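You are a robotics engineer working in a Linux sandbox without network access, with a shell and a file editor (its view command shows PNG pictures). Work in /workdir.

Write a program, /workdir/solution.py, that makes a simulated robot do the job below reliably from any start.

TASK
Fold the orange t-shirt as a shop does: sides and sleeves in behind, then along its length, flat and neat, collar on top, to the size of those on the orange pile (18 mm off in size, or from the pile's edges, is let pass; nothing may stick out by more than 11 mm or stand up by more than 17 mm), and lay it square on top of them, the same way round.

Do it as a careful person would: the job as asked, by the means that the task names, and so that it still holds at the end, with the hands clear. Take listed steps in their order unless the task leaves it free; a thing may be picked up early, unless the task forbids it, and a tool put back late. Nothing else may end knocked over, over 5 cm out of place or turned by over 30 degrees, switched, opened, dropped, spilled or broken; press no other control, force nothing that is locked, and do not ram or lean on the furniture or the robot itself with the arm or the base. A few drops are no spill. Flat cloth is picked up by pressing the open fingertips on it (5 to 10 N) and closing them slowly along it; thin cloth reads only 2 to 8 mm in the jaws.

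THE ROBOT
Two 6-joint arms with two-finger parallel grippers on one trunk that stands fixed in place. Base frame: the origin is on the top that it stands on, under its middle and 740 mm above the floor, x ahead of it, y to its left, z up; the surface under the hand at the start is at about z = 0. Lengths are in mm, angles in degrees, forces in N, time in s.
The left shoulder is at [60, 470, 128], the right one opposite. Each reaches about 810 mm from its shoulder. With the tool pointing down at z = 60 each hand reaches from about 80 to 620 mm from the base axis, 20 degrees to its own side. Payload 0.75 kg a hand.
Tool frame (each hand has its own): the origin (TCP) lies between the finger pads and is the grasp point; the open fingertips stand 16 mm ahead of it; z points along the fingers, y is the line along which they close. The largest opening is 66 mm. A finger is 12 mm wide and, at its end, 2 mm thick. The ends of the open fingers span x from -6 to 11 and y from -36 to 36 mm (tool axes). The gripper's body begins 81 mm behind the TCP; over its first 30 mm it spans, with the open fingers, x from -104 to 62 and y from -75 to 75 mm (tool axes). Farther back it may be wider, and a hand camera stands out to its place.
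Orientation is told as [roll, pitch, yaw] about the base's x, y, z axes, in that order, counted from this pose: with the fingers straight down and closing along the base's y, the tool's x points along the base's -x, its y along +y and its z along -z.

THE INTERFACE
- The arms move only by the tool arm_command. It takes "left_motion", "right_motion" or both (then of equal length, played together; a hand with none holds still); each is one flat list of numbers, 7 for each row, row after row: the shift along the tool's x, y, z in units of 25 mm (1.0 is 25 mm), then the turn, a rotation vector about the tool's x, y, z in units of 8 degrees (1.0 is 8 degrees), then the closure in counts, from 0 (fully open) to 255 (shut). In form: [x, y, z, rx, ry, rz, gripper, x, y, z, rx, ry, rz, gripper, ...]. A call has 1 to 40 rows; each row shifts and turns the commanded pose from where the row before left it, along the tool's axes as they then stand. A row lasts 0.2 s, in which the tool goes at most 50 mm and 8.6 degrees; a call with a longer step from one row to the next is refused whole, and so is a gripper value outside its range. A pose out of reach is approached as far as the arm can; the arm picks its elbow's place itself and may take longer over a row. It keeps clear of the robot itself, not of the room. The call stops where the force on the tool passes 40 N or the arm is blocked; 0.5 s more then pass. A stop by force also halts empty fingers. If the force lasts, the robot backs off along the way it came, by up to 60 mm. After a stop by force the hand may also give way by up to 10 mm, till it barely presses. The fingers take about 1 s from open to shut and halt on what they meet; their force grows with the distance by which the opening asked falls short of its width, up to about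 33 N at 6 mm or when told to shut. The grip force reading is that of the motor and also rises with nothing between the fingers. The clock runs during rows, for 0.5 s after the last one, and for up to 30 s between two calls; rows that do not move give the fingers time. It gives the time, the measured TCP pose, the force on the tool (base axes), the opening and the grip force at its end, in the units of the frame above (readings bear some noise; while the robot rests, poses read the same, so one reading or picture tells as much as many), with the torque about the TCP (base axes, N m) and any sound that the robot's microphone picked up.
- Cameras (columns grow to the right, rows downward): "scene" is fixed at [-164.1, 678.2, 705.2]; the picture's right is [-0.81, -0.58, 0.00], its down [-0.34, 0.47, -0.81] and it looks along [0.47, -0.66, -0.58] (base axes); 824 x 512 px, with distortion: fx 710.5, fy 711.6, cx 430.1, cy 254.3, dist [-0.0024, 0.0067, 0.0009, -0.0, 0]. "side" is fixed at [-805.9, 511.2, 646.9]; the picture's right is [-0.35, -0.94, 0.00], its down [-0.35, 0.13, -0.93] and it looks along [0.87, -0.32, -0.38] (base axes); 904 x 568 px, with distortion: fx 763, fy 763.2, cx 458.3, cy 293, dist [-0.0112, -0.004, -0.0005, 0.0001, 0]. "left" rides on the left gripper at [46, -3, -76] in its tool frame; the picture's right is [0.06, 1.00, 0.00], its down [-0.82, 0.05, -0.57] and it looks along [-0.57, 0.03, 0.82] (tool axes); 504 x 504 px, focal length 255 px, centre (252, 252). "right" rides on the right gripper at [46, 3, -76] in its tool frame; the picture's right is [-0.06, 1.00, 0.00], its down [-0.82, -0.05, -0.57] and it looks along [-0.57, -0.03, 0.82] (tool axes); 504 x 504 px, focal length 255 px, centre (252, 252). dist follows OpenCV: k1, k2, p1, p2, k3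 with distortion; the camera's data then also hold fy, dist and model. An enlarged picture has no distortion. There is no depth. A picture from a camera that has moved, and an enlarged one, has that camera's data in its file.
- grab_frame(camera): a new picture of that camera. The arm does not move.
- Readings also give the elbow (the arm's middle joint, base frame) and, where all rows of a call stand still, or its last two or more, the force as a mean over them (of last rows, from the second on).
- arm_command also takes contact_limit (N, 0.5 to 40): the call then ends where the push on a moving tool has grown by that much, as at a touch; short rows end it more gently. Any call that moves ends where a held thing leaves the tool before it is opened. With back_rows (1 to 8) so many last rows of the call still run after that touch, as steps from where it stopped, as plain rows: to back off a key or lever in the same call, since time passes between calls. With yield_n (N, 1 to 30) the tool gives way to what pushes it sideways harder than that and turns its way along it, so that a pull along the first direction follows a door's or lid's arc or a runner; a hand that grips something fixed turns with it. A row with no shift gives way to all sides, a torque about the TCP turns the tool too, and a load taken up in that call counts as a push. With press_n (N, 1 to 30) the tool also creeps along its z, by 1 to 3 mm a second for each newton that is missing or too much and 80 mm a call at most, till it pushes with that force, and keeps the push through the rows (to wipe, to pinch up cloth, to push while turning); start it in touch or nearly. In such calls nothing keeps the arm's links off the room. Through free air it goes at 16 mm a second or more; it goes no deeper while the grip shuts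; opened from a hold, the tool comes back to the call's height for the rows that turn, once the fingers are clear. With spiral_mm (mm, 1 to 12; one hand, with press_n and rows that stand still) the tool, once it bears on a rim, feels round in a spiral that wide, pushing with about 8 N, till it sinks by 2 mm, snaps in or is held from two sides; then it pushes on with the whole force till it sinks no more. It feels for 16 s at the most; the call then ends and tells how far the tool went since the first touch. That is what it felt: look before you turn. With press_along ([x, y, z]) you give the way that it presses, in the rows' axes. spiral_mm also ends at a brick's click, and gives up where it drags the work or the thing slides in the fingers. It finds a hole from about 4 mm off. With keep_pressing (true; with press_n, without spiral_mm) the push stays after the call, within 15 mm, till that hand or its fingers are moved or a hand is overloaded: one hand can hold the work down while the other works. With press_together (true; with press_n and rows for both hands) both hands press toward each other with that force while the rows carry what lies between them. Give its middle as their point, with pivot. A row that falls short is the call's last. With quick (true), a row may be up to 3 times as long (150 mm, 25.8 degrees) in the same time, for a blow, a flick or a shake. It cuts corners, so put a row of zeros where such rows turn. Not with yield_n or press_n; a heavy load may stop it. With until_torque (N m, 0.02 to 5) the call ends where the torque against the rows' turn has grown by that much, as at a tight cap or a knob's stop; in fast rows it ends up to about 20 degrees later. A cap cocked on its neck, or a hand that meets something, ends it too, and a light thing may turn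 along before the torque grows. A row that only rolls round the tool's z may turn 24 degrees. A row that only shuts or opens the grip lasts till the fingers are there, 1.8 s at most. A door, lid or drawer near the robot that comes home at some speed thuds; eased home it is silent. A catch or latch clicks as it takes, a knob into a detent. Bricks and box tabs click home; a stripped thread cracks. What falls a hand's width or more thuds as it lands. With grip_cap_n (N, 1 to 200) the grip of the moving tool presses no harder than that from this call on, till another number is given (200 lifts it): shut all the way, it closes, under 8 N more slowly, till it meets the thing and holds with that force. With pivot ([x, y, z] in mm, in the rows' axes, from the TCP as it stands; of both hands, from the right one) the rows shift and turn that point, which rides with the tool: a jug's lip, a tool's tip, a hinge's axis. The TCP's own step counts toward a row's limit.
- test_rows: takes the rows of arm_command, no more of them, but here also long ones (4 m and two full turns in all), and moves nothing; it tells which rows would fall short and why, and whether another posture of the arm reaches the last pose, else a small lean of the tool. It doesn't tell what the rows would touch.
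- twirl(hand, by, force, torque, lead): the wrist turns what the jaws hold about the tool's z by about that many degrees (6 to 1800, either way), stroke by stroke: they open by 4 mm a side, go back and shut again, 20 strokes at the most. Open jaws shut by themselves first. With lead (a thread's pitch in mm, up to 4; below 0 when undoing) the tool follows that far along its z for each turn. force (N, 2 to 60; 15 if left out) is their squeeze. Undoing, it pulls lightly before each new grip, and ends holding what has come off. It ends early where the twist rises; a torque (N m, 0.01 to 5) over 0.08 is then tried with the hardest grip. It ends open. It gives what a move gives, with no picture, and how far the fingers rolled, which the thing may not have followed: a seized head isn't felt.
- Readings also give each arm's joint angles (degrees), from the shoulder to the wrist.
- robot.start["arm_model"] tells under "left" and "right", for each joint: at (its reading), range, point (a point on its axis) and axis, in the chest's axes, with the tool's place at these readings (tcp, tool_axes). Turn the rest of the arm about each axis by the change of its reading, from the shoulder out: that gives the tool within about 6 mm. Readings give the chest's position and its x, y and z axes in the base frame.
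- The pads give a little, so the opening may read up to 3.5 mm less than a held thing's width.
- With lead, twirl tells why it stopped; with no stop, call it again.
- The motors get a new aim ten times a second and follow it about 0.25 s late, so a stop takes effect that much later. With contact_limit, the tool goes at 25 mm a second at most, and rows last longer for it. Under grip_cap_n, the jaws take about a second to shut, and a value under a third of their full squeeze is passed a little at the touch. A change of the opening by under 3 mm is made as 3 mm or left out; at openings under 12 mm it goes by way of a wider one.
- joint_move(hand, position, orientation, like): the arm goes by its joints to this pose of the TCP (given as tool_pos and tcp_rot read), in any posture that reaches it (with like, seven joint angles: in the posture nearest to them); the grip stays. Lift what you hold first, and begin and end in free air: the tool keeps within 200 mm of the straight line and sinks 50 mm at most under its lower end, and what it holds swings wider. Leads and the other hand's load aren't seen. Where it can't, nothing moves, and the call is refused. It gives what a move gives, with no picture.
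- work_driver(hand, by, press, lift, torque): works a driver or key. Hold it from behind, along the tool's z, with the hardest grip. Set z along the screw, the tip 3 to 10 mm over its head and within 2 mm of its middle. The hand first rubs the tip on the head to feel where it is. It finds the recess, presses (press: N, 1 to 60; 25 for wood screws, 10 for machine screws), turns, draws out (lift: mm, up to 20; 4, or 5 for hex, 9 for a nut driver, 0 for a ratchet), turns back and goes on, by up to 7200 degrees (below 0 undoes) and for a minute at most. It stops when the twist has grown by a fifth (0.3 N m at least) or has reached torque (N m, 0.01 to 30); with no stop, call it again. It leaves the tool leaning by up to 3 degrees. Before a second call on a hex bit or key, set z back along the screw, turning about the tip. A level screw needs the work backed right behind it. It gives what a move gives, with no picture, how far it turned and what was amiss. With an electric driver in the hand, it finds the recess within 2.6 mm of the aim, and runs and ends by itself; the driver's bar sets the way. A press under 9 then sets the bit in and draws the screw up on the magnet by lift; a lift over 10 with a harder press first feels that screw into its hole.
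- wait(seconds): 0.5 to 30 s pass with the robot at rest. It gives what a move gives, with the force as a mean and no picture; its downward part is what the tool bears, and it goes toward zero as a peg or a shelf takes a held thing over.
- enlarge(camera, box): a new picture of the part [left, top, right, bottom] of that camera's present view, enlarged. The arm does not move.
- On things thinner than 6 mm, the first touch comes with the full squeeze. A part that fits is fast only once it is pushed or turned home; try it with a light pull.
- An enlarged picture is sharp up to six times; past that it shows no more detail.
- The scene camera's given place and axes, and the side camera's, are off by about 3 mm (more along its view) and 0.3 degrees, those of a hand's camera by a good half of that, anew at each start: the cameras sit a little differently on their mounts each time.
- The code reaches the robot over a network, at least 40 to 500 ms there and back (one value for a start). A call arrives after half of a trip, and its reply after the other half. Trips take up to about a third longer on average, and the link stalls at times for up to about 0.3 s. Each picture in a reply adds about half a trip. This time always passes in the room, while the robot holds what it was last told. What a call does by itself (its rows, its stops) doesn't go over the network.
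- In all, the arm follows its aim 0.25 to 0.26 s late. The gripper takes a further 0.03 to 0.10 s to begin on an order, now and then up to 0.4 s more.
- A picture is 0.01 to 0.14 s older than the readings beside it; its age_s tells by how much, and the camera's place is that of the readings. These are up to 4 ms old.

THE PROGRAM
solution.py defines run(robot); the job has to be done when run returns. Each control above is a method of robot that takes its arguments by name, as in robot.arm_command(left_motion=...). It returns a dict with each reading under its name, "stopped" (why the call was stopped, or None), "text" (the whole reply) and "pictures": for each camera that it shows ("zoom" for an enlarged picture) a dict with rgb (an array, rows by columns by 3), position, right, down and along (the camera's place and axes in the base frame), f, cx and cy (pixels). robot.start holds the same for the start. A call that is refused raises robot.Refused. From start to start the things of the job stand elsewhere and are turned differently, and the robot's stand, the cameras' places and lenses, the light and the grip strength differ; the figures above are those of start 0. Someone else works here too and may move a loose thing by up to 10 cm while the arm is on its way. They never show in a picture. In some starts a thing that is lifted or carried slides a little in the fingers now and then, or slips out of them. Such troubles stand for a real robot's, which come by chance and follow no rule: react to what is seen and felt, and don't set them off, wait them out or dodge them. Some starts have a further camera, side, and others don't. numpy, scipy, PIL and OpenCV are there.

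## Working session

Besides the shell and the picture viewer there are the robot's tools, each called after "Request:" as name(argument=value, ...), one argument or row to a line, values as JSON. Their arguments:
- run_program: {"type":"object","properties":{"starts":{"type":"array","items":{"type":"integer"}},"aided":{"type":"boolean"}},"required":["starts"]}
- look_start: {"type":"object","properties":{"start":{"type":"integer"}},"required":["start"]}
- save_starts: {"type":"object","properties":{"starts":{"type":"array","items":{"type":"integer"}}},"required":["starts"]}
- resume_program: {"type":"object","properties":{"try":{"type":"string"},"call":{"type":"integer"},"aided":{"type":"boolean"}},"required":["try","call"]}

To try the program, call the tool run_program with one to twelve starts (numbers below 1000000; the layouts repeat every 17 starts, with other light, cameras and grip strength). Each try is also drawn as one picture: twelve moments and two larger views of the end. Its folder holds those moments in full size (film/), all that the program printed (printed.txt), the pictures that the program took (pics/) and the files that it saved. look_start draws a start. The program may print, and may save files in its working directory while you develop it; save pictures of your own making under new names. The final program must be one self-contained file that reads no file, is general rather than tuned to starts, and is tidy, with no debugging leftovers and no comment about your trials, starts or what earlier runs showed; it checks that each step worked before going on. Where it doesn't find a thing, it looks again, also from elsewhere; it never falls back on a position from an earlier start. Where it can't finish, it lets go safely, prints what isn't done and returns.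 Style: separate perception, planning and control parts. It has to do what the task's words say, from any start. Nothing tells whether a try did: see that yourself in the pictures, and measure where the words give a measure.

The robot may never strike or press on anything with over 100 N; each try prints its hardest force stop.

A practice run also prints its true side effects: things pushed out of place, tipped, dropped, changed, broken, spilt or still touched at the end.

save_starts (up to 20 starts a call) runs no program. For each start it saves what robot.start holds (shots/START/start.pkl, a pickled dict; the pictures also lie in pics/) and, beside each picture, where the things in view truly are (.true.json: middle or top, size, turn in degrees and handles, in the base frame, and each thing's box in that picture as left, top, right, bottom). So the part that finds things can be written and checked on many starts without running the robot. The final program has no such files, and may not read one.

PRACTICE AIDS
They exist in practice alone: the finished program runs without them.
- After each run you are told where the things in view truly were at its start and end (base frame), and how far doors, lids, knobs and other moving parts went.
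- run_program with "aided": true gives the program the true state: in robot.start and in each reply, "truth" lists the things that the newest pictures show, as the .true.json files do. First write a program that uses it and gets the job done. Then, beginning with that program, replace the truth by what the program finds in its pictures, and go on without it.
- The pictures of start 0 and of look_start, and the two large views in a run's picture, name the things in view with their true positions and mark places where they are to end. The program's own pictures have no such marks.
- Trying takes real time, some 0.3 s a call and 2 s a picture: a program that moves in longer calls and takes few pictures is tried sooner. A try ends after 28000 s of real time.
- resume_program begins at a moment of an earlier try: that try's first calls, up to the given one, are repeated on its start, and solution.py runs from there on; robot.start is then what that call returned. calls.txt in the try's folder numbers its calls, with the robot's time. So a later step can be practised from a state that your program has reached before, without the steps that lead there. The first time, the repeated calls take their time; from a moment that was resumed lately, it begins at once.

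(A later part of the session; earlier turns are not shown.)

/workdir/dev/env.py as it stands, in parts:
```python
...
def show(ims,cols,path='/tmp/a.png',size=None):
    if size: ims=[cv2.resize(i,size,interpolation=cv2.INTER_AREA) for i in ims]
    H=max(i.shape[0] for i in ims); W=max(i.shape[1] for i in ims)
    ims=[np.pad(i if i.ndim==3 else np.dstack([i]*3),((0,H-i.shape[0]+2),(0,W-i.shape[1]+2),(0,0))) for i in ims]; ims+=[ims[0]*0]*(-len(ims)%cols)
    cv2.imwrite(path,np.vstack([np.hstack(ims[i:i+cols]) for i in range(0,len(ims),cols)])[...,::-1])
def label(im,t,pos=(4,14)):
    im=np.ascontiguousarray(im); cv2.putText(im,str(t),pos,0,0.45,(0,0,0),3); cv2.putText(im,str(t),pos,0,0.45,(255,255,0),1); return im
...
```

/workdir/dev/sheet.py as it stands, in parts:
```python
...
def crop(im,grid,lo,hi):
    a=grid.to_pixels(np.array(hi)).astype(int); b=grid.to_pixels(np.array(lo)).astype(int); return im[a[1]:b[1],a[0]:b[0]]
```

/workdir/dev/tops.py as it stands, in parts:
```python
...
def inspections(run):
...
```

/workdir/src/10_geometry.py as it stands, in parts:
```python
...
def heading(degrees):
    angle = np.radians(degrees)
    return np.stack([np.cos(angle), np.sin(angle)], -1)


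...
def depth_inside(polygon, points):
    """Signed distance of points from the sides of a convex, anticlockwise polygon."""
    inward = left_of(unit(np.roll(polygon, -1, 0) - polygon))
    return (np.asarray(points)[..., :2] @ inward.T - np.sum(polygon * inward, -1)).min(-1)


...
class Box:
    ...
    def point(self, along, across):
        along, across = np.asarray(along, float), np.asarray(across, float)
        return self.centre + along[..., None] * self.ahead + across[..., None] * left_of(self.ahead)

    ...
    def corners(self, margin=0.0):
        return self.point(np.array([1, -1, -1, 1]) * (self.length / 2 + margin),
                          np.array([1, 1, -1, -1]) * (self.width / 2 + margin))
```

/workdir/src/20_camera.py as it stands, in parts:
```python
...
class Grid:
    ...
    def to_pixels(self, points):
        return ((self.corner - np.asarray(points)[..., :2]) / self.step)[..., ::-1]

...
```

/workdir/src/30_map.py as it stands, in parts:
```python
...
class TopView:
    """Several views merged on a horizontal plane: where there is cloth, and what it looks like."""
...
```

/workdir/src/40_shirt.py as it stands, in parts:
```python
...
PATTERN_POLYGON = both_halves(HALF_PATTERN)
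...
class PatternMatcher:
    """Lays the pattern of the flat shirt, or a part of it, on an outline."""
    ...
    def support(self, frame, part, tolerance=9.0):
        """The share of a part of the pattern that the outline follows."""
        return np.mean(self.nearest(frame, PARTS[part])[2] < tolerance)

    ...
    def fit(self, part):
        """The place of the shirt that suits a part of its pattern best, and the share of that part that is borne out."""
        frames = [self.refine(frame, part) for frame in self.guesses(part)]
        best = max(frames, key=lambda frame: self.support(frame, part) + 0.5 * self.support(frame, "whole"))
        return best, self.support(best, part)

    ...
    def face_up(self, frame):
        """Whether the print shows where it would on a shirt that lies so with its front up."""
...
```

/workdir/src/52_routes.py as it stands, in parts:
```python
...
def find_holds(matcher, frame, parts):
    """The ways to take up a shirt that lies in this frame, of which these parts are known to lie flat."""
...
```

```bash
cd /workdir && cat dev/e5.py dev/rec.py dev/fake.py dev/dry5.py dev/build.sh dev/env.py dev/tops.py dev/sheet.py dev/variants.py
```

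```text
class Job:
    def __init__(self, robot):
        self.rig = Rig(robot)
        self.hands = Handler(self.rig)
        self.reach = Reach()

    def survey(self):
        rig, used = self.rig, {hand: [] for hand in HANDS}
        overview = self.hands.look_at(at_height(np.mgrid[-20:800:80, -600:601:80].reshape(2, -1).T, 0.0), 3, used=used)
        near, shirt = find_pile_and_shirt(overview)
        close = self.hands.look_at(np.vstack([spots_around(shirt, 20.0, 30.0, 30.0), spots_around([near], 150.0, 35.0)]), 3, used=used)
        fixed = [View(name, picture, rig.calibration) for name, picture in rig.robot.start["pictures"].items() if name not in HANDS]
        trace("calib", calibrate(rig.calibration, overview + close + fixed)); rig.robot.extra['cal']=rig.calibration.values
        self.pile = measure_pile(overview + close, near)
        self.site = Site(find_table(overview + close), self.pile, self.reach)
        trace("pile", self.pile.centre, bearing(self.pile.ahead), self.pile.length, self.pile.width, self.pile.height); rig.robot.extra['pile']=vars(self.pile)
        return TopView(close, pile=self.pile)

    def inspect(self, places, tag, rounds=2):
        used = {hand: [] for hand in HANDS}
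        views = self.hands.look_at(spots_around(places, 70.0, 0.0, 55.0), rounds, used=used)
        top = TopView(views, pile=self.pile)
        trace("inspect", tag, len(views)); truth()
        return top

    def handle(self, pinches, routes_for, opening, turns=None, wish=None):
        """plan; returns (cost, paths)"""
        starts = {hand: pinch.options(hand) for hand, pinch in pinches.items()}
        if not all(starts.values()):
            return None, np.inf
        return plan_carry(routes_for, starts, np.zeros(len(next(iter(routes_for.values())))) if turns is None else turns, wish)

    def pinch_alone(self, hand, pinch):
        options = pinch.options(hand)
        if not options:
            raise Trouble("out of reach")
        axes = leaned(*options[0][1:])
        self.hands.pinch({hand: (pinch.point - TIP * axes[:, 2], axes)}, V['opening'])

    def draw_out(self, hand):
        line = self.site.for_drawing_out(hand)
        tip, start = self.hands.start_of(hand)
        end = at_height(line.point(490.0, 0.0), 75.0)
        routes, _ = laying_routes({hand: tip}, {hand: end}, line.ahead, 555.0, run_up=-65.0)
        turns = ease(np.linspace(0, 1.6, len(routes[hand]))) * wrap(bearing(end - SHOULDER[hand]) - start[0][2]) * 0.7
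        paths, cost = plan_carry(routes, {hand: start}, turns)
        trace("draw", hand, line.centre, bearing(line.ahead), cost)
        self.hands.carry(paths, speed=48.0)
        other = OTHER[hand]
        views = self.hands.look_at(spots_around(line.point(np.arange(0, 200, 40.0), 0.0), 90.0), hands=[other])
        top = TopView(views, pile=self.pile); trace("tail",len(views)); truth()
        outline = Outline.of(top)
        sharp, pointing = outline.sharpness()
        tip = self.rig.tip(hand)
        k = (norm(outline.points - tip[:2]) + 0.15 * sharp - 1000 * ~outline.real).argmax()
        self.pinch_alone(other, Pinch(at_height(outline.points[k] - 13.0 * pointing[k], 0.0), bearing(pointing[k]) + 90, 90.0))

    def shake_out(self, top):
        outline = Outline.of(top)
        sharp, pointing = outline.sharpness()
        score = 0.5 * sharp + norm(outline.points - outline.points.mean(0)) - 1000 * ~outline.real
        peaks = np.nonzero(score == ndimage.maximum_filter1d(score, 15, mode="wrap"))[0]
        options = []
        for k in peaks:
            pinch = Pinch(at_height(outline.points[k] - 13.0 * pointing[k], 0.0), bearing(pointing[k]) + 90, 90.0)
            crowd = self.site.crowding(pinch.point[None], 45.0, 25.0)
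            options += [(score[k] - 6 * pinch.cost(hand) - 15 * crowd, hand, pinch) for hand in HANDS]
        _, hand, pinch = max(options, key=lambda option: option[0])
        self.pinch_alone(hand, pinch)
        self.draw_out(hand)
        for _ in range(V['regrasp']):
            self.hands.let_go([hand])
            self.rig.travel({hand: parked(hand)})
            hand = OTHER[hand]
            self.draw_out(hand)
        tips, starts = ({h: self.hands.start_of(h)[k] for h in HANDS} for k in (0, 1))
        span = norm(self.rig.tip("left") - self.rig.tip("right")) + 8.0
        frame = self.site.for_shaking_out(span)
        across = left_of(frame.ahead) * np.sign(frame.ahead[0]) * span / 2
        ends = {h: self.site.above(frame.centre + SIDE[h] * across, 10.0) for h in HANDS}
        routes, turns = laying_routes(tips, ends, frame.ahead, 335.0)
        paths, cost = plan_carry(routes, starts, turns)
        trace("shake", span, frame.centre, bearing(frame.ahead), cost)
        self.hands.carry(paths, speed=45.0)
        self.hands.let_go()
        return np.vstack([frame.point(-depth, np.linspace(-1, 1, 9) * (span / 2 - 0.4 * depth)) for depth in (0, 100, 200, 300)])

    def lay_flat(self, matcher, frame, part):
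        edge, grip = (np.array([199.0, 130.0]), SHOULDER_GRIP) if part == "collar" else (HEM_CORNER, HEM_GRIP)
        points = {side: at_height(matcher.edge_near(frame, mirrored(edge, side)) + mirrored(grip - edge, side) @ frame.axes(), 0.0)
                  for side in (1, -1)}
        flip = -1 if matcher.face_up(frame) else 1
        options = []
        for hand in HANDS:
            sides = {hand: 1, OTHER[hand]: -1}
            pinches = {h: Pinch(points[side], bearing(frame.ahead)) for h, side in sides.items()}
            crossed = max(abs(wrap(bearing(points[sides["left"]] - points[sides["right"]]) - 90.0)) - 80.0, 0) / 10.0
            goal, cost = self.site.for_flat_shirt(hand if flip > 0 else OTHER[hand], grip)
            options.append((cost + crossed ** 2 + sum(pinch.cost(h) for h, pinch in pinches.items()), sides, pinches, goal))
        cost, sides, pinches, goal = min(options, key=lambda option: option[0])
        ends = {h: at_height(goal.point(*mirrored(grip - [0, 3], side * flip)), 9.0) for h, side in sides.items()}
        for run_up in (50.0, 20.0, -10.0):
            routes, turns = laying_routes({h: pinch.point for h, pinch in pinches.items()}, ends, goal.ahead * np.sign(grip[0]),
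                                          hanging_depth(grip), run_up)
            paths, effort = self.handle(pinches, routes, V['opening'], turns)
            if effort < IMPOSSIBLE / 50:
                break
        trace("lay", part, flip, cost, goal.centre, bearing(goal.ahead), run_up, effort)
        if paths is None: raise Trouble("no way")
        self.hands.pinch({h: (path.tcp[0], path.axes[0]) for h, path in paths.items()}, V['opening'])
        self.hands.carry(paths, speed=42.0)
        if V['release'] == 'touch':
            self.hands.settle(paths, 11.0)
        self.hands.let_go()
        return goal.point(*np.vstack([PATTERN.points[::10], 0.5 * PATTERN.points[::20]]).T)

    def spread(self, top):
        lays = 0
        for attempt in range(7):
            matcher = PatternMatcher(top)
            fits = {part: matcher.fit(part) for part in ("whole", "collar", "hem")}
            frame, support = fits["whole"]
            trace("fits", *[x for p, (f, s) in fits.items() for x in (p, 100*s, matcher.face_up(f))], 'sleeves', *[100*matcher.support(frame, ("sleeve", k), 14) for k in (1, -1)])
            good = matcher.support(frame, "whole", 16.0) > 0.85 and not matcher.face_up(frame)
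            if good and lays >= len(V['holds']) or lays >= 4:
                return matcher, frame
            wish = V['holds'][lays] if lays < len(V['holds']) else ("hem" if last == "collar" else "collar")
            usable = [p for p in ("collar", "hem") if matcher.support(fits[p][0], p, 9.0 if p == "collar" else 18.0) > 0.85]
            try:
                if usable:
                    last = wish if wish in usable else usable[0]
                    places = self.lay_flat(matcher, fits[last][0], last)
                    lays += 1
                else:
                    places = self.shake_out(top)
            except Trouble as trouble:
                trace("trouble", trouble)
                self.hands.let_go()
                places = spots_around([[330.0, 0.0]], 300.0)
            top = self.inspect(places, "spread")
        raise Trouble("not spread")

    def fold(self, starts, ends, heights, closing, opening, leeway=30.0):
        """starts/ends: list of 3D points"""
        options = []
        for order in itertools.permutations(HANDS, len(starts)):
            pinches = {h: Pinch(p, closing, leeway) for h, p in zip(order, starts)}
            routes = {h: folding_route(p, q, z) for h, p, q, z in zip(order, starts, ends, heights)}
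            paths, cost = self.handle(pinches, routes, opening)
            options.append((cost, paths))
        cost, paths = min(options, key=lambda option: option[0])
        trace("fold", cost, list(paths or []), *starts, *ends)
        if cost > IMPOSSIBLE: raise Trouble("fold out of reach")
        self.hands.pinch({h: (path.tcp[0], path.axes[0]) for h, path in paths.items()}, opening)
        self.hands.carry(paths, speed=28.0)
        self.hands.settle(paths, 4.0)
        trace("placed", *[x for h,p in paths.items() for x in (h,self.hands.aim_error(h,(p.tcp[-1],p.axes[-1])),tilt_and_spin(p.axes[-1])[0])])
        self.hands.let_go()

    def fold_side(self, matcher, frame, side):
        half = 104.0
        edge, grip = {'mid': (np.array([151.0, 203.0]), SLEEVE_GRIP), 'tip': (SLEEVE_TIP, SLEEVE_TIP + [-4, -14])}[V['top']]
        starts, ends, heights = [], [], []
        for e, g in ((HEM_CORNER, HEM_GRIP), (edge, grip)):
            point = matcher.edge_near(frame, mirrored(e, side)) + mirrored(g - e, side) @ frame.axes()
            starts.append(at_height(point, 0.0))
            ends.append(at_height(frame.point(g[0], side * (2 * half - g[1] + 10.0)), 13.0))
            heights.append(0.75 * (g[1] - half))
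        closing = bearing(frame.ahead) + V['close']
        if V['side'] == 'two':
            self.fold(starts, ends, heights, closing, V['opening'], 45.0)
        else:
            order = (0, 1) if V['side'] == 'hemfirst' else (1, 0)
            k = order[0]
            self.fold([starts[k]], [ends[k]], [heights[k]], closing, V['opening'], 45.0)
            m = PatternMatcher(self.inspect(frame.point(*PATTERN.points[::10].T), "half", 1))
            k = order[1]; e, g = ((HEM_CORNER, HEM_GRIP), (edge, grip))[k]
            start = at_height(m.edge_near(frame, mirrored(e, side)) + mirrored(g - e, side) @ frame.axes(), 0.0)
            self.fold([start], [ends[k]], [heights[k]], closing, V['opening'], 45.0)

    def extent(self, top, frame):
        local = frame.local(Outline.of(top).points)
        return local

    def run(self):
        matcher, frame = self.spread(self.survey())
        for side in (1, -1):
            self.fold_side(matcher, frame, side)
            top = self.inspect(frame.point(*PATTERN.points[::10].T), "side")
            matcher = PatternMatcher(top)
            if side == 1: frame = matcher.refine(frame, "whole")
        local = self.extent(top, frame)
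        middle = np.abs(local[:, 1]) < 85
        hem, neck = np.median(local[middle & (local[:, 0] < -150), 0]), np.percentile(local[middle & (local[:, 0] > 150), 0], 95)
        def edges(v):
            near = np.abs(local[:, 0] - v) < 25
            return np.median(local[near & (local[:, 1] > 0), 1]), np.median(local[near & (local[:, 1] < 0), 1])
        trace("strip", hem, neck, *[np.array(edges(v)) for v in (-190, -100, 0, 100, 165)])
        (hl, hr), (tl, tr) = edges(hem + 45), edges(165)
        if V['length'] == 'hem':
            starts = [at_height(frame.point(hem + 12, u), 0.0) for u in (hl - 24, hr + 24)]
            ends = [at_height(frame.point(neck - 15 - 22, (tl + tr) / 2 + k * ((hl - hr) / 2 - 24)), 24.0) for k in (1, -1)]
        else:
            starts = [at_height(frame.point(neck - 26, u), 0.0) for u in (tl - 24, tr + 24)]
            ends = [at_height(frame.point(hem + 22, (hl + hr) / 2 + k * ((tl - tr) / 2 - 24)), 22.0) for k in (1, -1)]
        self.fold(starts, ends, [175.0] * 2, bearing(frame.ahead), max(V['opening'], 30.0))
        way = 1.0 if V['length'] == 'hem' else -1.0
        area = frame.point(way * np.array([0, 0, 230, 230, 115]), np.array([100, -100, 100, -100, 0]))
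        top = self.inspect(area, "packet")
        local = self.extent(top, frame) * [way, way]
        middle = np.abs(local[:, 1]) < 30
        back, front = np.median(local[middle & (local[:, 0] < 100), 0]), np.median(local[middle & (local[:, 0] > 100), 0])
        left, right = edges(110)
        trace("packet", back, front, local[:, 0].max(), left, right, local[:, 1].max(), local[:, 1].min())
        ahead, u = frame.ahead * way, (left + right) / 2
        packet = Box(frame.centre + ahead * (back + front) / 2 + left_of(ahead) * u, ahead, front - back, left - right)
        pile = self.pile
        end = 1.0 if V['carry'] == 'collar' else -1.0
        inset = 14.0
        point = at_height(packet.point(end * (packet.length / 2 - inset), 0.0), 0.0)
        depth = packet.length - inset - 8
        goal = at_height(pile.point(end * (-pile.length / 2 + depth - 3), 0.0), pile.height + 16.0)
        drawn = end * pile.ahead
        peel = -end * packet.ahead
        flip = V['length'] == 'hem'
        if flip and end < 0: pass
        hang = at_height(point[:2] + peel * depth * 0.8, depth + 40)
        over = at_height(goal[:2] - drawn * (depth + 5), pile.height + depth + 45)
        route = np.vstack([np.linspace(point, hang, 8), np.linspace(hang, over, 12)[1:], np.linspace(over, over - 35 * UP, 3)[1:], np.linspace(over - 35 * UP, goal, 10)[1:]])
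        angle = wrap(bearing(drawn) - bearing(peel if flip else -peel))
        options = []
        for hand, a in itertools.product(HANDS, (angle, angle - 360 * np.sign(angle))):
            if abs(a) > 260: continue
            turns = np.r_[np.zeros(7), ease(np.linspace(0, 1, 12)) * a, np.full(11, a)]
            wish = np.vstack([np.zeros((21, 2)), np.linspace(0, 1, 9)[:, None] * -drawn * V['lean']])
            for cost, tilt, spin in Pinch(point, bearing(packet.ahead), 8.0).options(hand):
                path, effort = carry_path(hand, route, spin + turns, tilt, wish=wish)
                options.append((cost + effort + abs(a) / 100, hand, path, a))
        cost, hand, path, a = min(options, key=lambda option: option[0], default=(np.inf,0,0,0))
        if cost > IMPOSSIBLE: trace("no stack", cost); return
        trace("stack", cost, hand, a, point, goal, tilt_and_spin(path.axes[-1])[0])
        self.hands.pinch({hand: (path.tcp[0], path.axes[0])}, 40.0)
        self.hands.carry({hand: Path(path.tcp[:19], path.axes[:19])}, speed=35.0, rest=2)
        for c in self.rig.robot.start['pictures']:
            if c != hand: self.rig.look(c)
        self.hands.carry({hand: Path(path.tcp[18:], path.axes[18:])}, speed=25.0)
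        self.hands.settle({hand: path}, 3.0)
        self.hands.let_go(opening=45.0)
        self.inspect(pile.corners(), "final")

BASE=dict(regrasp=1,opening=26.0,holds=['collar'],release='air',top='mid',side='two',close=90.0,length='hem',carry='collar',lean=40.0)
def experiment(rec):
    global trace, truth, V
    trace=rec.note
    def truth():
        t=[t for t in (rec.truth or []) if t['name']=='orange t-shirt']
        if t: rec.note('truth',np.array(t[0]['own_corners']+[t[0]['neck']]),100*t[0]['lies_open'],t[0]['top_z'])
    key=round(float(np.sum(np.array(rec.start['pictures']['scene']['position'])*[1,7,31])),1)
    V={**BASE,**VARIANTS.get(key,{})}; trace(VARIANTS.get(key))
    job=Job(rec)
    try: job.run()
    except Trouble as t: trace('gave up',t); print('gave up',t); job.hands.let_go()

# ---- development recorder ----
import pickle as _pickle, time as _time, traceback as _tb
class Recorder:
    def __init__(s,robot):
        s._r=robot; s.start=robot.start; s.Refused=robot.Refused; s.log=[('start',{},s._slim(robot.start))]; s.truth=robot.start.get('truth'); s.f=open('trace.txt','w'); s.t=0; s.t0=_time.time(); s.extra={}
    def _slim(s,o):
        o=dict(o); o['pictures']={c:{**p,'rgb':cv2.imencode('.png',p['rgb'])[1].tobytes()} for c,p in o.get('pictures',{}).items()}; return o
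    def note(s,*a):
        t=' '.join(str(np.round(x,1).tolist()) if isinstance(x,(np.ndarray,float)) else str(x) for x in a); s.f.write(f'# {t}\n'); s.f.flush(); s.log.append(('note',{},t))
    def __getattr__(s,name):
        def call(**k):
            t=_time.time(); o=getattr(s._r,name)(**k); dt=_time.time()-t
            s.log.append((name,k,s._slim(o))); s.truth=o.get('truth') or s.truth
            n=sum(1 for e in s.log if e[0] not in('note','start'))
            if 'left_tool_pos' in o:
                hs=[h for h in HANDS if h+'_motion' in k] or HANDS
                odd=[l for l in o['text'].split('\n') if not l.startswith(('time_s','left_','right_','chest','left joints','right joints'))]
                s.f.write(f"{n} {name} rows={len(k.get(hs[0]+'_motion',[]))//7} t={o['time_s']} real={dt:.0f} { {a:b for a,b in k.items() if 'motion' not in a} } "+' '.join(f"{h[0]}:{o[h+'_tool_pos']} F{o[h+'_wrist_force']} g{o[h+'_finger_gap']}" for h in hs)+(f" STOP {o['stopped']}" if o['stopped'] else '')+(' '+str(odd) if odd else '')+'\n')
            else: s.f.write(f"{n} {name} {k} real={dt:.0f}\n")
            s.f.flush(); return o
        return call
    def shirt(s):
        return [t for t in s.truth if t['name']=='orange t-shirt'][0]
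    def close(s):
        _pickle.dump((s.log,s.extra),open('log.pkl','wb')); print('real',round(_time.time()-s.t0))
def run(robot):
    rec=Recorder(robot)
    try: experiment(rec)
    except Exception: print(_tb.format_exc()[-900:])
    finally: rec.close()
# kinematic stand-in for the robot, to catch plain errors before a slow run
import sys; exec(open('/workdir/dev/env.py').read())
class Fake:
    class Refused(Exception): pass
    def __init__(s,n):
        s.start=pickle.load(open(f'/workdir/shots/{n}/start.pkl','rb')); s.start['truth']=json.load(open(f'/workdir/shots/{n}/pics/000_scene.true.json'))['things']
        s.P={h:read_pose(s.start,h) for h in HANDS}; s.cal=Calibration(s.start); s.t=0; s.g={h:66 for h in HANDS}
    def reading(s):
        o=dict(stopped=None,text='',time_s=round(s.t,1),pictures={},truth=s.start['truth'])
        for h,(p,A) in s.P.items():
            o[h+'_tool_pos']=p.round(1).tolist(); o[h+'_tcp_rot']=Rotation.from_matrix(A@TOOL_DOWN).as_euler('xyz',degrees=True).tolist(); o[h+'_finger_gap']=s.g[h]; o[h+'_wrist_force']=[0,0,0]
        return o
    def arm_command(s,**k):
        lim=3 if k.get('quick') else 1; T={}
        for h in HANDS:
            if h+'_motion' not in k: continue
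            R=np.array(k[h+'_motion']).reshape(-1,7); p,A=s.P[h]; assert len(R)<=40
            for r in R:
                if norm(r[:3])*25>50*lim or norm(r[3:6])*8>8.6*lim: raise s.Refused(f'step {r}')
                p=p+A@r[:3]*25; A=A@from_rotvec(r[3:6]*8); q=inverse(h,p,A)
                if joint_slack(q)<-4: print('  slack',h,q,p)
                if clearance(p,A)<0: print('  clearance',h,p,clearance(p,A))
            s.P[h]=p,A; s.g[h]=max(3,round(66*(1-R[-1,6]/255),1))
        if arms_gap(*[arm_spheres(h,*s.P[h]) for h in HANDS])<0: print("  hands touch")
        s.t+=len(R)*0.2+0.7; return s.reading()
    def wait(s,seconds): s.t+=seconds; return s.reading()
    def grab_frame(s,camera):
        p=dict(s.start['pictures'][camera])
        if camera in HANDS:
            pos,A=s.cal.camera_on_tool(camera,*s.P[camera]); p.update(position=pos,right=A[:,0],down=A[:,1],along=A[:,2],rgb=p['rgb']*0+120)
        return dict(pictures={camera:p},truth=s.start['truth'],text='taken',stopped=None)
if __name__=='__main__':
    os.makedirs('/tmp/fk',exist_ok=True); os.chdir('/tmp/fk'); G={}; exec(compile(open('/workdir/solution.py').read(),'solution.py','exec'),G)
    for n in sys.argv[1:]: print('start',n); G['run'](Fake(int(n)))
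exec(open('/workdir/dev/fake.py').read().split("if __name__")[0])
os.makedirs('/tmp/fk',exist_ok=True); os.chdir('/tmp/fk'); G={}; exec(compile(open('/workdir/solution.py').read(),'solution.py','exec'),G)
W=pickle.load(open('/workdir/dev/worlds.pkl','rb'))
def fake_top(poly):
    t=G['TopView'].__new__(G['TopView']); t.grid=G['TABLE_GRID']; t.mask=t.cloth=t.orange=t.grid.fill(poly); t.seen=np.ones_like(t.mask); return t
def patch(n):
    table,c,a,heap=W[n%17]; J=G['Job']; st={'stage':0}
    def survey(s):
        s.pile=G['Pile'](c,a,233.,210.,38.); s.site=G['Site'](table,s.pile,s.reach)
        m=np.asarray(heap).reshape(-1,np.shape(heap)[-1]).mean(0)[:2]
        return fake_top(m+heading(np.arange(0,360,20.))*(90+20*np.sin(np.arange(18)*2.))[:,None])
    def inspect(s,places,tag,rounds=2):
        s.hands.look_at(spots_around(places,70.,0.,55.),rounds)
        f=s.site.for_flat_shirt('left',G['SHOULDER_GRIP'])[0]
        P=G['PATTERN_POLYGON'].copy()
        if tag=='side':
            st['stage']+=1
            P[:,1]=np.clip(P[:,1],-104 if st['stage']>1 else -300,104)
        if tag=='packet':
            P[:,1]=np.clip(P[:,1],-104,104); P[:,0]=np.clip(P[:,0],0,300) if G['V']['length']=='hem' else np.clip(P[:,0],-300,0)
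        return fake_top(f.point(*P.T))
    def draw_out(s,hand,orig=J.draw_out):
        TV=G['TopView']; line=s.site.for_drawing_out(hand); top=fake_top(line.point(np.array([0,60,480,480,60.]),np.array([0,-50,-10,10,50.])))
        G['TopView']=lambda *a,**k: top
        try: orig(s,hand)
        finally: G['TopView']=TV
    J.survey=survey; J.inspect=inspect; J.draw_out=draw_out
o=G['Job'].draw_out
for n in sys.argv[1:]:
    G['Job'].draw_out=o; patch(int(n)); t=time.time(); print('start',n); G['run'](Fake(int(n))); print(open('trace.txt').read().count('\n'), *[l[:170] for l in open('trace.txt') if l[0]=='#' and not l.startswith(('# truth','# pinched','# placed'))],sep='')
#!/bin/bash
cd /workdir; cat src/*.py "$@" > solution.py; python3 -c "
import ast;ast.parse(open('solution.py').read())"; date
import glob,pickle,sys,time,os,json
for _f in sorted(glob.glob('/workdir/src/*.py')): exec(compile(open(_f).read(),_f,'exec'))
np.set_printoptions(precision=1,suppress=True,linewidth=200)
def show(ims,cols,path='/tmp/a.png',size=None):
    if size: ims=[cv2.resize(i,size,interpolation=cv2.INTER_AREA) for i in ims]
    H=max(i.shape[0] for i in ims); W=max(i.shape[1] for i in ims)
    ims=[np.pad(i if i.ndim==3 else np.dstack([i]*3),((0,H-i.shape[0]+2),(0,W-i.shape[1]+2),(0,0))) for i in ims]; ims+=[ims[0]*0]*(-len(ims)%cols)
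    cv2.imwrite(path,np.vstack([np.hstack(ims[i:i+cols]) for i in range(0,len(ims),cols)])[...,::-1])
def label(im,t,pos=(4,14)):
    im=np.ascontiguousarray(im); cv2.putText(im,str(t),pos,0,0.45,(0,0,0),3); cv2.putText(im,str(t),pos,0,0.45,(255,255,0),1); return im
def loadlog(run):
    d=glob.glob(f'/workdir/runs/{run}')[0]
    L,X=pickle.load(open(d+'/log.pkl','rb'))
    for n,k,o in L:
        if n!='note':
            for p in o['pictures'].values(): p['rgb']=cv2.imdecode(np.frombuffer(p['rgb'],'u1'),1)
    return L,X
# usage: tops.py run-glob... : sheets of the top views at each inspect
exec(open('/workdir/dev/sheet.py').read())
def inspections(run):
    L,X=loadlog(run); c=Calibration(L[0][2])
    if 'cal' in X: c.values=X['cal']
    pile=Pile(**X['pile']) if 'pile' in X else None
    views=[]; out=[]; n=0; truth=None
    for name,k,o in L[1:]:
        if name!='note':
            n+=1
            if name in('grab_frame','enlarge'): views.append(View(k['camera'],list(o['pictures'].values())[0],c)); truth=o.get('truth')
        elif o.startswith(('inspect','tail')):
            w=o.split(); m=int(w[-1]); out.append(dict(call=n,tag=w[-2],views=views[-m:],truth=truth,pile=pile))
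    return out
def draw(i,lo=(0,-400),hi=(760,400),scale=1.0,withpile=False):
    top=TopView(i['views'],pile=None if withpile else i['pile']); im=top.rgb.copy()
    t=[t for t in i['truth'] or [] if t['name']=='orange t-shirt']
    if t:
        for p,col in zip(t[0]['own_corners']+[t[0]['neck']],[(0,0,255)]*2+[(0,200,0)]*2+[(255,0,255)]):
            cv2.circle(im,tuple(top.grid.to_pixels(np.array(p)).round().astype(int).tolist()),4,col,-1)
    im=crop(im,top.grid,lo,hi)
    return cv2.resize(im,None,fx=scale,fy=scale,interpolation=cv2.INTER_AREA)
if __name__=='__main__':
    rows=[]
    for run in sys.argv[2:]:
        I=[i for i in inspections(run) if i['tag']!='tail']
        rows.append([label(draw(i,scale=float(sys.argv[1])),f"{run[-2:]} {i['call']} {i['tag']}") for i in I])
    n=max(map(len,rows)); show([r[k] if k<len(r) else r[0]*0 for r in rows for k in range(n)],n)
exec(open('/workdir/dev/env.py').read())
def views_of(run):
    L,X=loadlog(run); c=Calibration(L[0][2]); 
    if 'cal' in X: c.values=X['cal']
    out=[]; n=0
    for name,k,o in L[1:]:
        if name=='note': continue
        n+=1
        if name in('grab_frame','enlarge'): out.append((n,View(k['camera'],list(o['pictures'].values())[0],c),o.get('truth')))
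    return out,L,X
def crop(im,grid,lo,hi):
    a=grid.to_pixels(np.array(hi)).astype(int); b=grid.to_pixels(np.array(lo)).astype(int); return im[a[1]:b[1],a[0]:b[0]]
# usage: variants.py "{start: dict}" -> prints the table keyed by the scene camera's place
import sys,pickle,numpy as np
out={}
for s,v in eval(sys.argv[1]).items():
    st=pickle.load(open(f'/workdir/shots/{s}/start.pkl','rb'))
    out[round(float(np.sum(np.array(st['pictures']['scene']['position'])*[1,7,31])),1)]=v
print('VARIANTS=',out)
```

```bash
cd /workdir && ls runs | tr '\n' ' ' && cat >> src/40_shirt.py <<'EOF'


def recognise(matcher):
    """The frame in which the shirt lies and the parts that lie flat in it; no parts if it is a heap."""
    needs = {"collar": (9.0, 0.85), "hem": (16.0, 0.85), ("half", 1): (13.0, 0.68), ("half", -1): (13.0, 0.68)}
    best = -1.0, None, set()
    for part in ("whole", *needs):
        frame = matcher.fit(part)[0]
        parts = {name for name, (tolerance, share) in needs.items() if matcher.support(frame, name, tolerance) > share}
        inside = np.mean(depth_inside(frame.corners(110.0), matcher.points) > 0)
        score = matcher.support(frame, "whole", 13.0) + bool(parts)
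        if score > best[0] and inside > 0.97:
            best = score, frame, parts
    return best[1:]
EOF
cat > /tmp/t1.py <<'EOF'
exec(open('/workdir/dev/tops.py').read().split("if __name__")[0])
V=dict(skew=0.0)
ims=[]
for run in sorted(glob.glob('/workdir/runs/009*')):
    run=os.path.basename(run)
    try: I=[i for i in inspections(run) if i['tag']=='spread']
    except Exception as e: print(run,e); continue
    for i in I:
        top=TopView(i['views'],pile=i['pile']); m=PatternMatcher(top); t=time.time(); f,parts=recognise(m); im=top.rgb.copy()
        P=lambda p: tuple(top.grid.to_pixels(np.array(p)).round().astype(int).tolist())
        if parts:
            cv2.polylines(im,[top.grid.to_pixels(f.point(*PATTERN_POLYGON.T)).round().astype(np.int32)],True,(0,0,255),1)
            for h in find_holds(m,f,parts):
                for p in h.points:
                    cv2.line(im,P(p[:2]-16*heading(h.closing)),P(p[:2]+16*heading(h.closing)),(0,255,0) if h.exact else (255,0,255),3)
        im=cv2.resize(crop(im,top.grid,(40,-380),(720,380)),None,fx=.56,fy=.56,interpolation=cv2.INTER_AREA)
        ims.append(label(label(im,f"{run[-2:]} {i['call']} {'up' if parts and m.face_up(f) else ''}"),' '.join(p[0] if isinstance(p,str) else str(p[1]) for p in sorted(parts,key=str)),(4,28)))
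print(len(ims)); show(ims,7)
EOF
time python3 /tmp/t1.py
```

```text
002_start1 003_start0 004_start13 004_start2 004_start5 004_start8 005_start0 005_start10 005_start13 005_start15 005_start7 005_start9 006_start17 006_start18 006_start19 006_start20 006_start21 006_start22 006_start23 006_start24 006_start25 006_start26 006_start27 006_start28 007_start29 007_start30 007_start31 007_start32 007_start33 009_start41 009_start43 009_start44 009_start49 009_start58 009_start60 009_start61 009_start66 009_start75 009_start77 009_start78 009_start83 010_start0 011_start1 68
real	0m50.262s
user	0m50.142s
sys	0m1.773s
```

View /tmp/a.png

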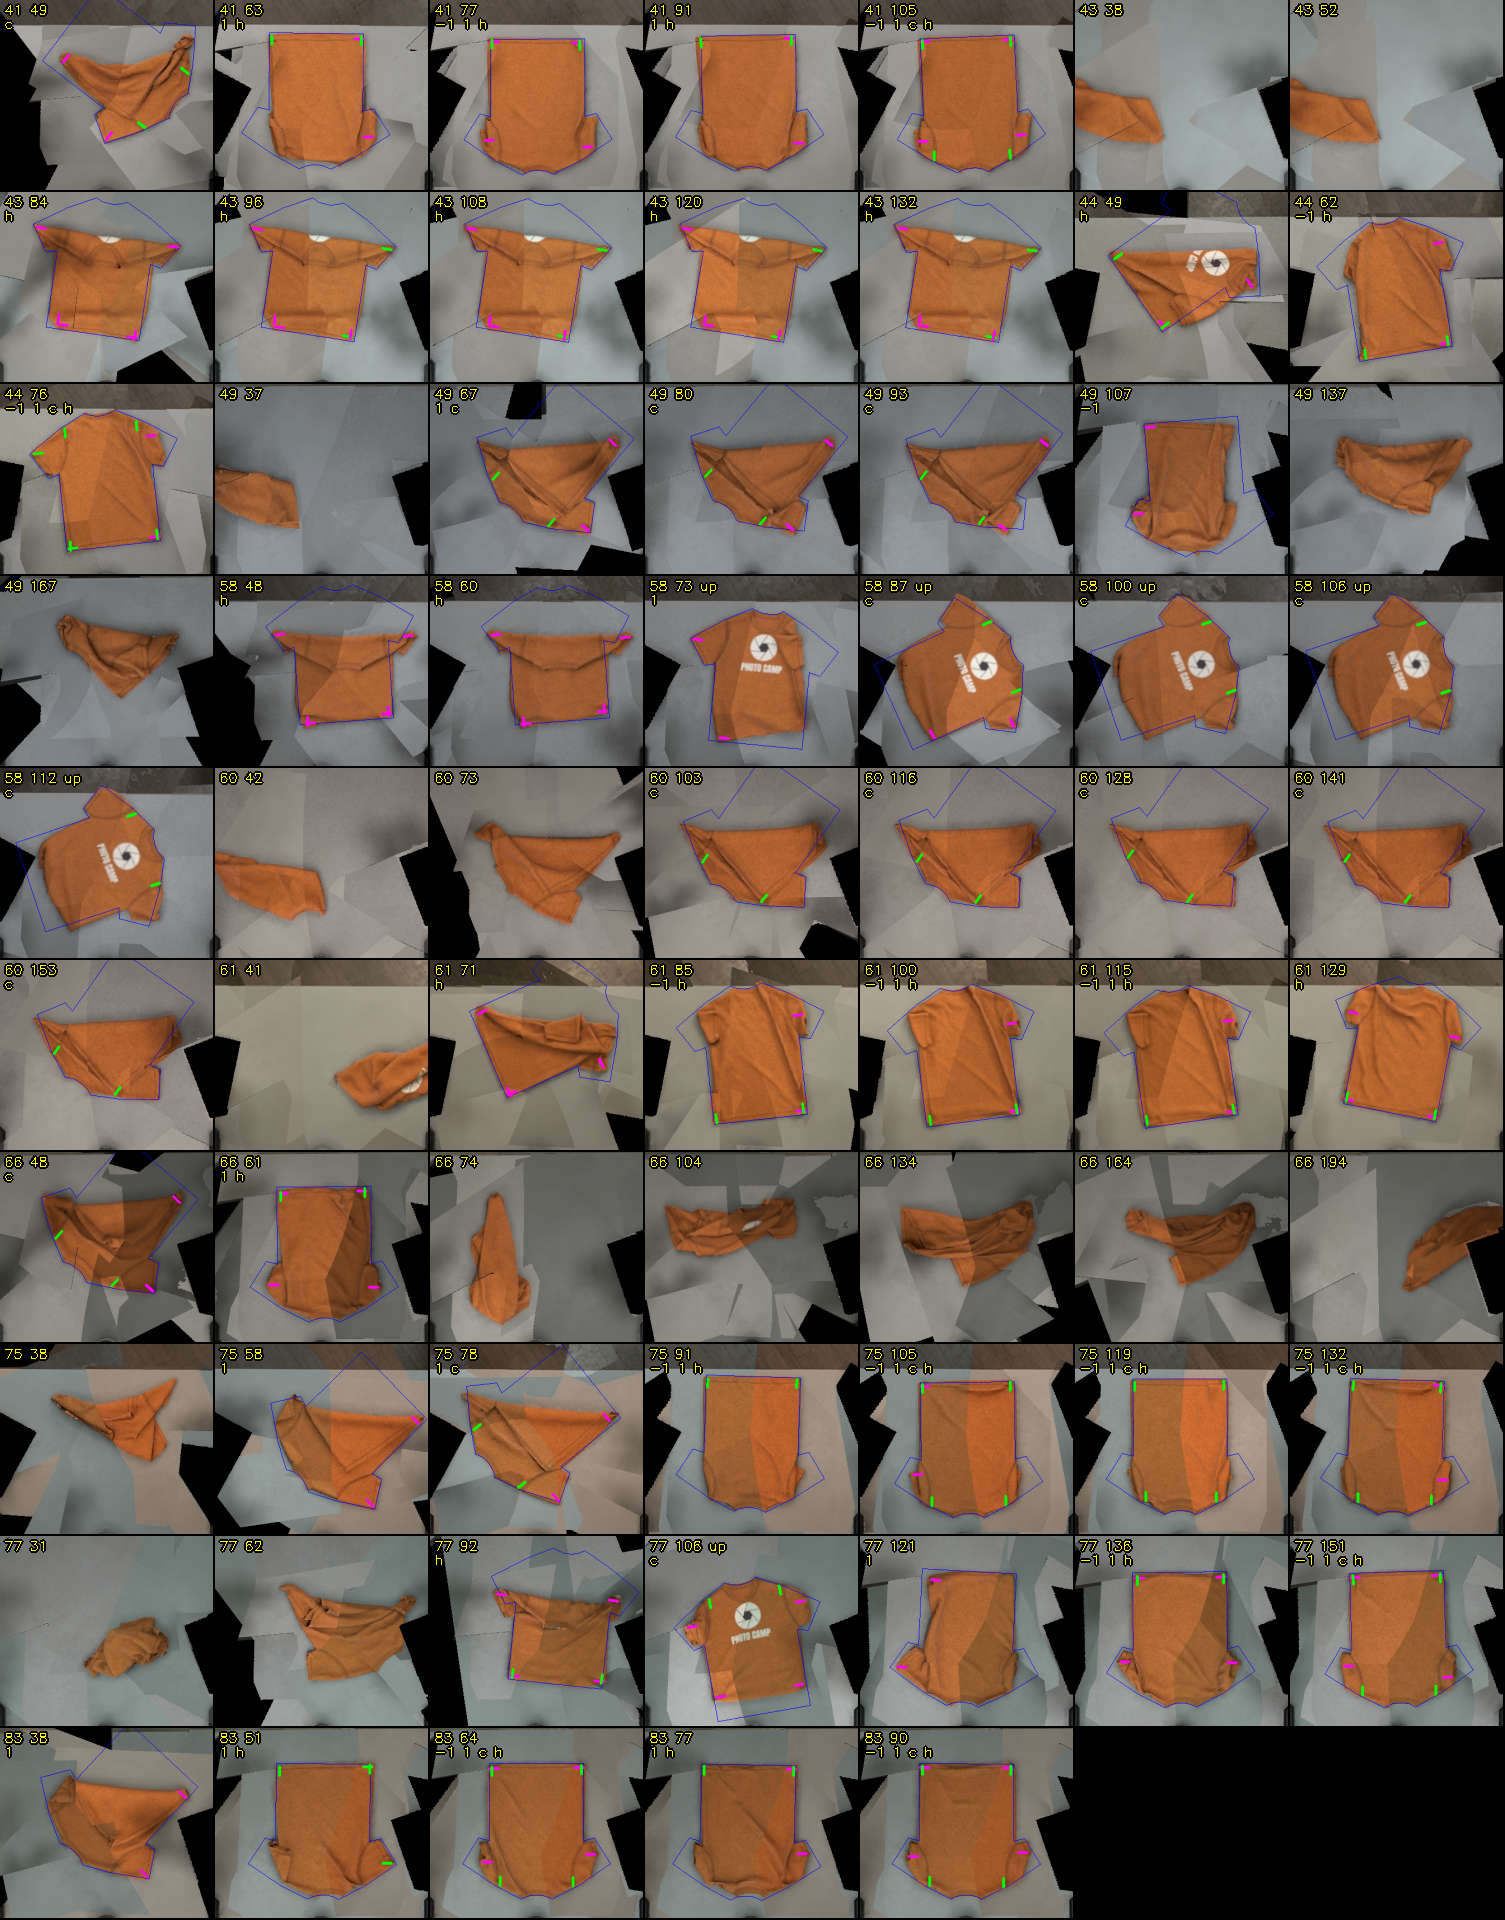

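```bash
cd /workdir && grep -h -B4 "^# pinched" runs/009_start41/trace.txt | cut -c1-200 | head -48; cat dev/pinches.py
```

```text
19 arm_command rows=7 t=29.0 real=5 {'quick': True} l:[281.1, -2.4, 67.8] F[-6.1, 11.5, -1.2] g26.0 r:[327.1, -448.8, 257.0] F[-5.8, -0.3, -5.2] g66.0
20 arm_command rows=3 t=30.4 real=6 {} l:[282.2, -4.5, 36.2] F[1.8, -1.1, 3.6] g26.0
21 arm_command rows=4 t=31.9 real=22 {} l:[282.0, -5.7, 17.5] F[3.1, -5.0, 15.7] g26.0
22 arm_command rows=1 t=33.3 real=24 {} l:[280.2, -6.8, 17.7] F[0.3, 0.5, 12.3] g5.0
# pinched left [-1.1, 3.7, -3.7] 5.0 [-3.7, 0.7]
--
26 arm_command rows=10 t=45.7 real=35 {'quick': True} r:[318.6, 56.4, 75.9] F[-7.0, -14.8, -2.5] g26.0
27 arm_command rows=3 t=47.1 real=16 {} r:[320.1, 58.9, 43.9] F[2.5, 3.8, 3.3] g26.0
28 arm_command rows=4 t=48.6 real=20 {} r:[322.1, 62.9, 21.1] F[4.5, 9.7, 14.6] g26.0
29 arm_command rows=1 t=54.4 real=75 {} r:[326.2, 61.4, 21.0] F[2.9, 3.2, 13.3] g5.5
# pinched right [-7.0, -3.3, -3.3] 5.5 [1.4, 3.5]
--
37 arm_command rows=3 t=72.0 real=19 {} l:[166.2, -86.0, 27.6] F[2.3, -8.9, 1.9] g25.5
38 arm_command rows=3 t=73.4 real=19 {} l:[165.9, -88.2, 16.6] F[4.5, -12.7, 11.5] g25.2
39 arm_command rows=1 t=74.3 real=11 {} l:[165.8, -89.0, 16.5] F[5.1, -12.3, 13.2] g25.2
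40 arm_command rows=1 t=76.1 real=19 {} l:[165.1, -90.7, 16.6] F[-0.3, 2.0, 8.4] g2.2
# pinched left [-1.5, 5.1, -4.5] 2.2 [-22.5, -0.2]
--
51 arm_command rows=3 t=98.2 real=3 {} l:[269.2, -131.4, 33.7] F[1.8, -3.2, 2.8] g26.0 r:[460.1, -286.7, 41.8] F[1.0, 0.5, 3.2] g26.0
52 arm_command rows=4 t=99.8 real=13 {} l:[271.2, -134.2, 17.6] F[2.9, -9.8, 14.0] g26.0 r:[461.9, -285.4, 18.5] F[2.4, 0.9, 17.4] g26.2
53 arm_command rows=1 t=100.7 real=9 {} l:[271.4, -134.7, 17.6] F[1.9, -8.2, 14.8] g26.0
54 arm_command rows=1 t=106.5 real=52 {} l:[279.5, -132.1, 17.8] F[-0.4, 2.7, 12.3] g2.8 r:[463.0, -284.7, 18.5] F[3.5, 1.1, 15.4] g5.2
# pinched right [-4.9, -3.9, -1.0] 5.2 [-3.0, 2.3] left [-11.5, 3.1, -6.0] 2.8 [9.4, -16.2]
--
65 arm_command rows=3 t=130.0 real=2 {} l:[586.9, 183.1, 35.4] F[1.2, -2.2, 3.3] g26.0 r:[584.3, -144.5, 36.6] F[6.8, 3.8, 1.9] g26.0
66 arm_command rows=4 t=131.5 real=8 {} l:[587.9, 184.2, 18.0] F[8.2, -4.4, 16.4] g26.5 r:[586.4, -145.5, 21.6] F[3.7, 3.2, 6.1] g26.0
67 arm_command rows=1 t=132.5 real=7 {} l:[588.6, 184.0, 18.3] F[-2.7, 0.7, 15.5] g26.5
68 arm_command rows=1 t=133.9 real=12 {} l:[589.5, 182.1, 18.0] F[5.4, -2.8, 16.6] g2.5 r:[586.3, -143.8, 21.2] F[12.1, 7.3, 9.4] g1.2
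# pinched right [-1.6, -3.8, -3.3] 1.2 [4.0, 14.4] left [-3.5, 5.5, -5.5] 2.5 [1.3, -11.2]
--
79 arm_command rows=3 t=157.3 real=3 {} l:[154.9, 130.3, 34.9] F[0.2, -1.4, 4.1] g26.0 r:[148.6, -140.5, 40.1] F[-0.2, 2.0, 2.5] g26.0
80 arm_command rows=4 t=158.9 real=11 {} l:[154.1, 125.1, 17.8] F[0.5, 3.8, 22.2] g26.0 r:[150.3, -135.2, 21.6] F[-1.8, -3.2, 23.0] g26.0
81 arm_command rows=1 t=159.8 real=10 {} l:[154.4, 122.3, 17.7] F[-1.4, 7.4, 29.0] g26.0 r:[151.1, -132.9, 21.5] F[0.1, -4.8, 29.1] g26.0
82 arm_command rows=1 t=165.6 real=65 {} l:[155.4, 119.8, 17.8] F[0.4, 2.3, 28.9] g4.5 r:[152.5, -131.9, 21.7] F[-1.4, -6.2, 28.0] g5.0
# pinched right [-5.1, -12.3, -5.6] 5.0 [-4.4, 18.2] left [-3.8, 13.7, -5.6] 4.5 [-5.3, -18.0]
--
93 arm_command rows=3 t=188.2 real=1 {} l:[577.2, 188.8, 37.2] F[1.6, -1.1, 3.7] g26.0 r:[585.1, -143.9, 41.5] F[1.4, 0.8, 3.3] g25.5
94 arm_command rows=4 t=189.8 real=6 {} l:[580.1, 188.6, 18.2] F[8.2, -4.5, 15.8] g26.2 r:[586.6, -143.7, 21.5] F[10.2, 6.3, 13.6] g26.0
95 arm_command rows=1 t=190.8 real=8 {} l:[581.0, 188.1, 18.2] F[4.0, -1.7, 16.7] g26.2
96 arm_command rows=1 t=192.6 real=17 {} l:[580.0, 185.3, 17.9] F[4.3, -2.6, 16.7] g2.2 r:[584.4, -140.9, 21.7] F[-12.6, -5.4, 6.7] g2.0
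# pinched right [0.2, -6.2, -3.8] 2.0 [3.7, 14.5] left [-3.1, 7.5, -4.9] 2.2 [1.1, -7.4]
exec(open('/workdir/dev/tops.py').read().split("if __name__")[0])
import re
def pinch_list(run):
    L,X=loadlog(run); cal=X['cal']; c=Calibration(L[0][2]); c.values=cal; out=[]; views=[]; fresh=True
    for i,(n,k,o) in enumerate(L):
        if n=='grab_frame':
            if not fresh: views=[]; fresh=True
            views.append((k['camera'],list(o['pictures'].values())[0]))
        if n=='note' and o.startswith('pinched'):
            fresh=False; nxt=next((e for e in L[i+1:] if e[0]=='arm_command'),None)
            for m in re.finditer(r'(left|right) (\[.*?\]) (\S+) (\[.*?\])',o):
                h=m[1]; b=L[i-2][2]; p,A=forward(h,inverse(h,*read_pose(b,h))+cal[HANDS.index(h)])
                out.append(dict(run=run,hand=h,tip=p+16*A[:,2],axes=A,open=b[h+'_finger_gap'],F=b[h+'_wrist_force'][2],gap=float(m[3]),gap2=nxt[2][h+'_finger_gap'] if nxt else 9,views=[View(a,v,c) for a,v in views[-4:]]))
    return out
def tile(p):
    g=Grid(p['tip'][:2]-55,p['tip'][:2]+55,0.7); im=TopView(p['views'],g).rgb
    for s in (1,-1):
        ends=[p['tip']+p['axes']@[x,s*(p['open']/2+1),0] for x in (-6,6)]
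        cv2.line(im,*[tuple(g.to_pixels(e).astype(int).tolist()) for e in ends],(0,0,255),2)
    return label(im,f"{p['run'][-2:]} F{p['F']:.0f} {p['gap']} {p['gap2']}")
```

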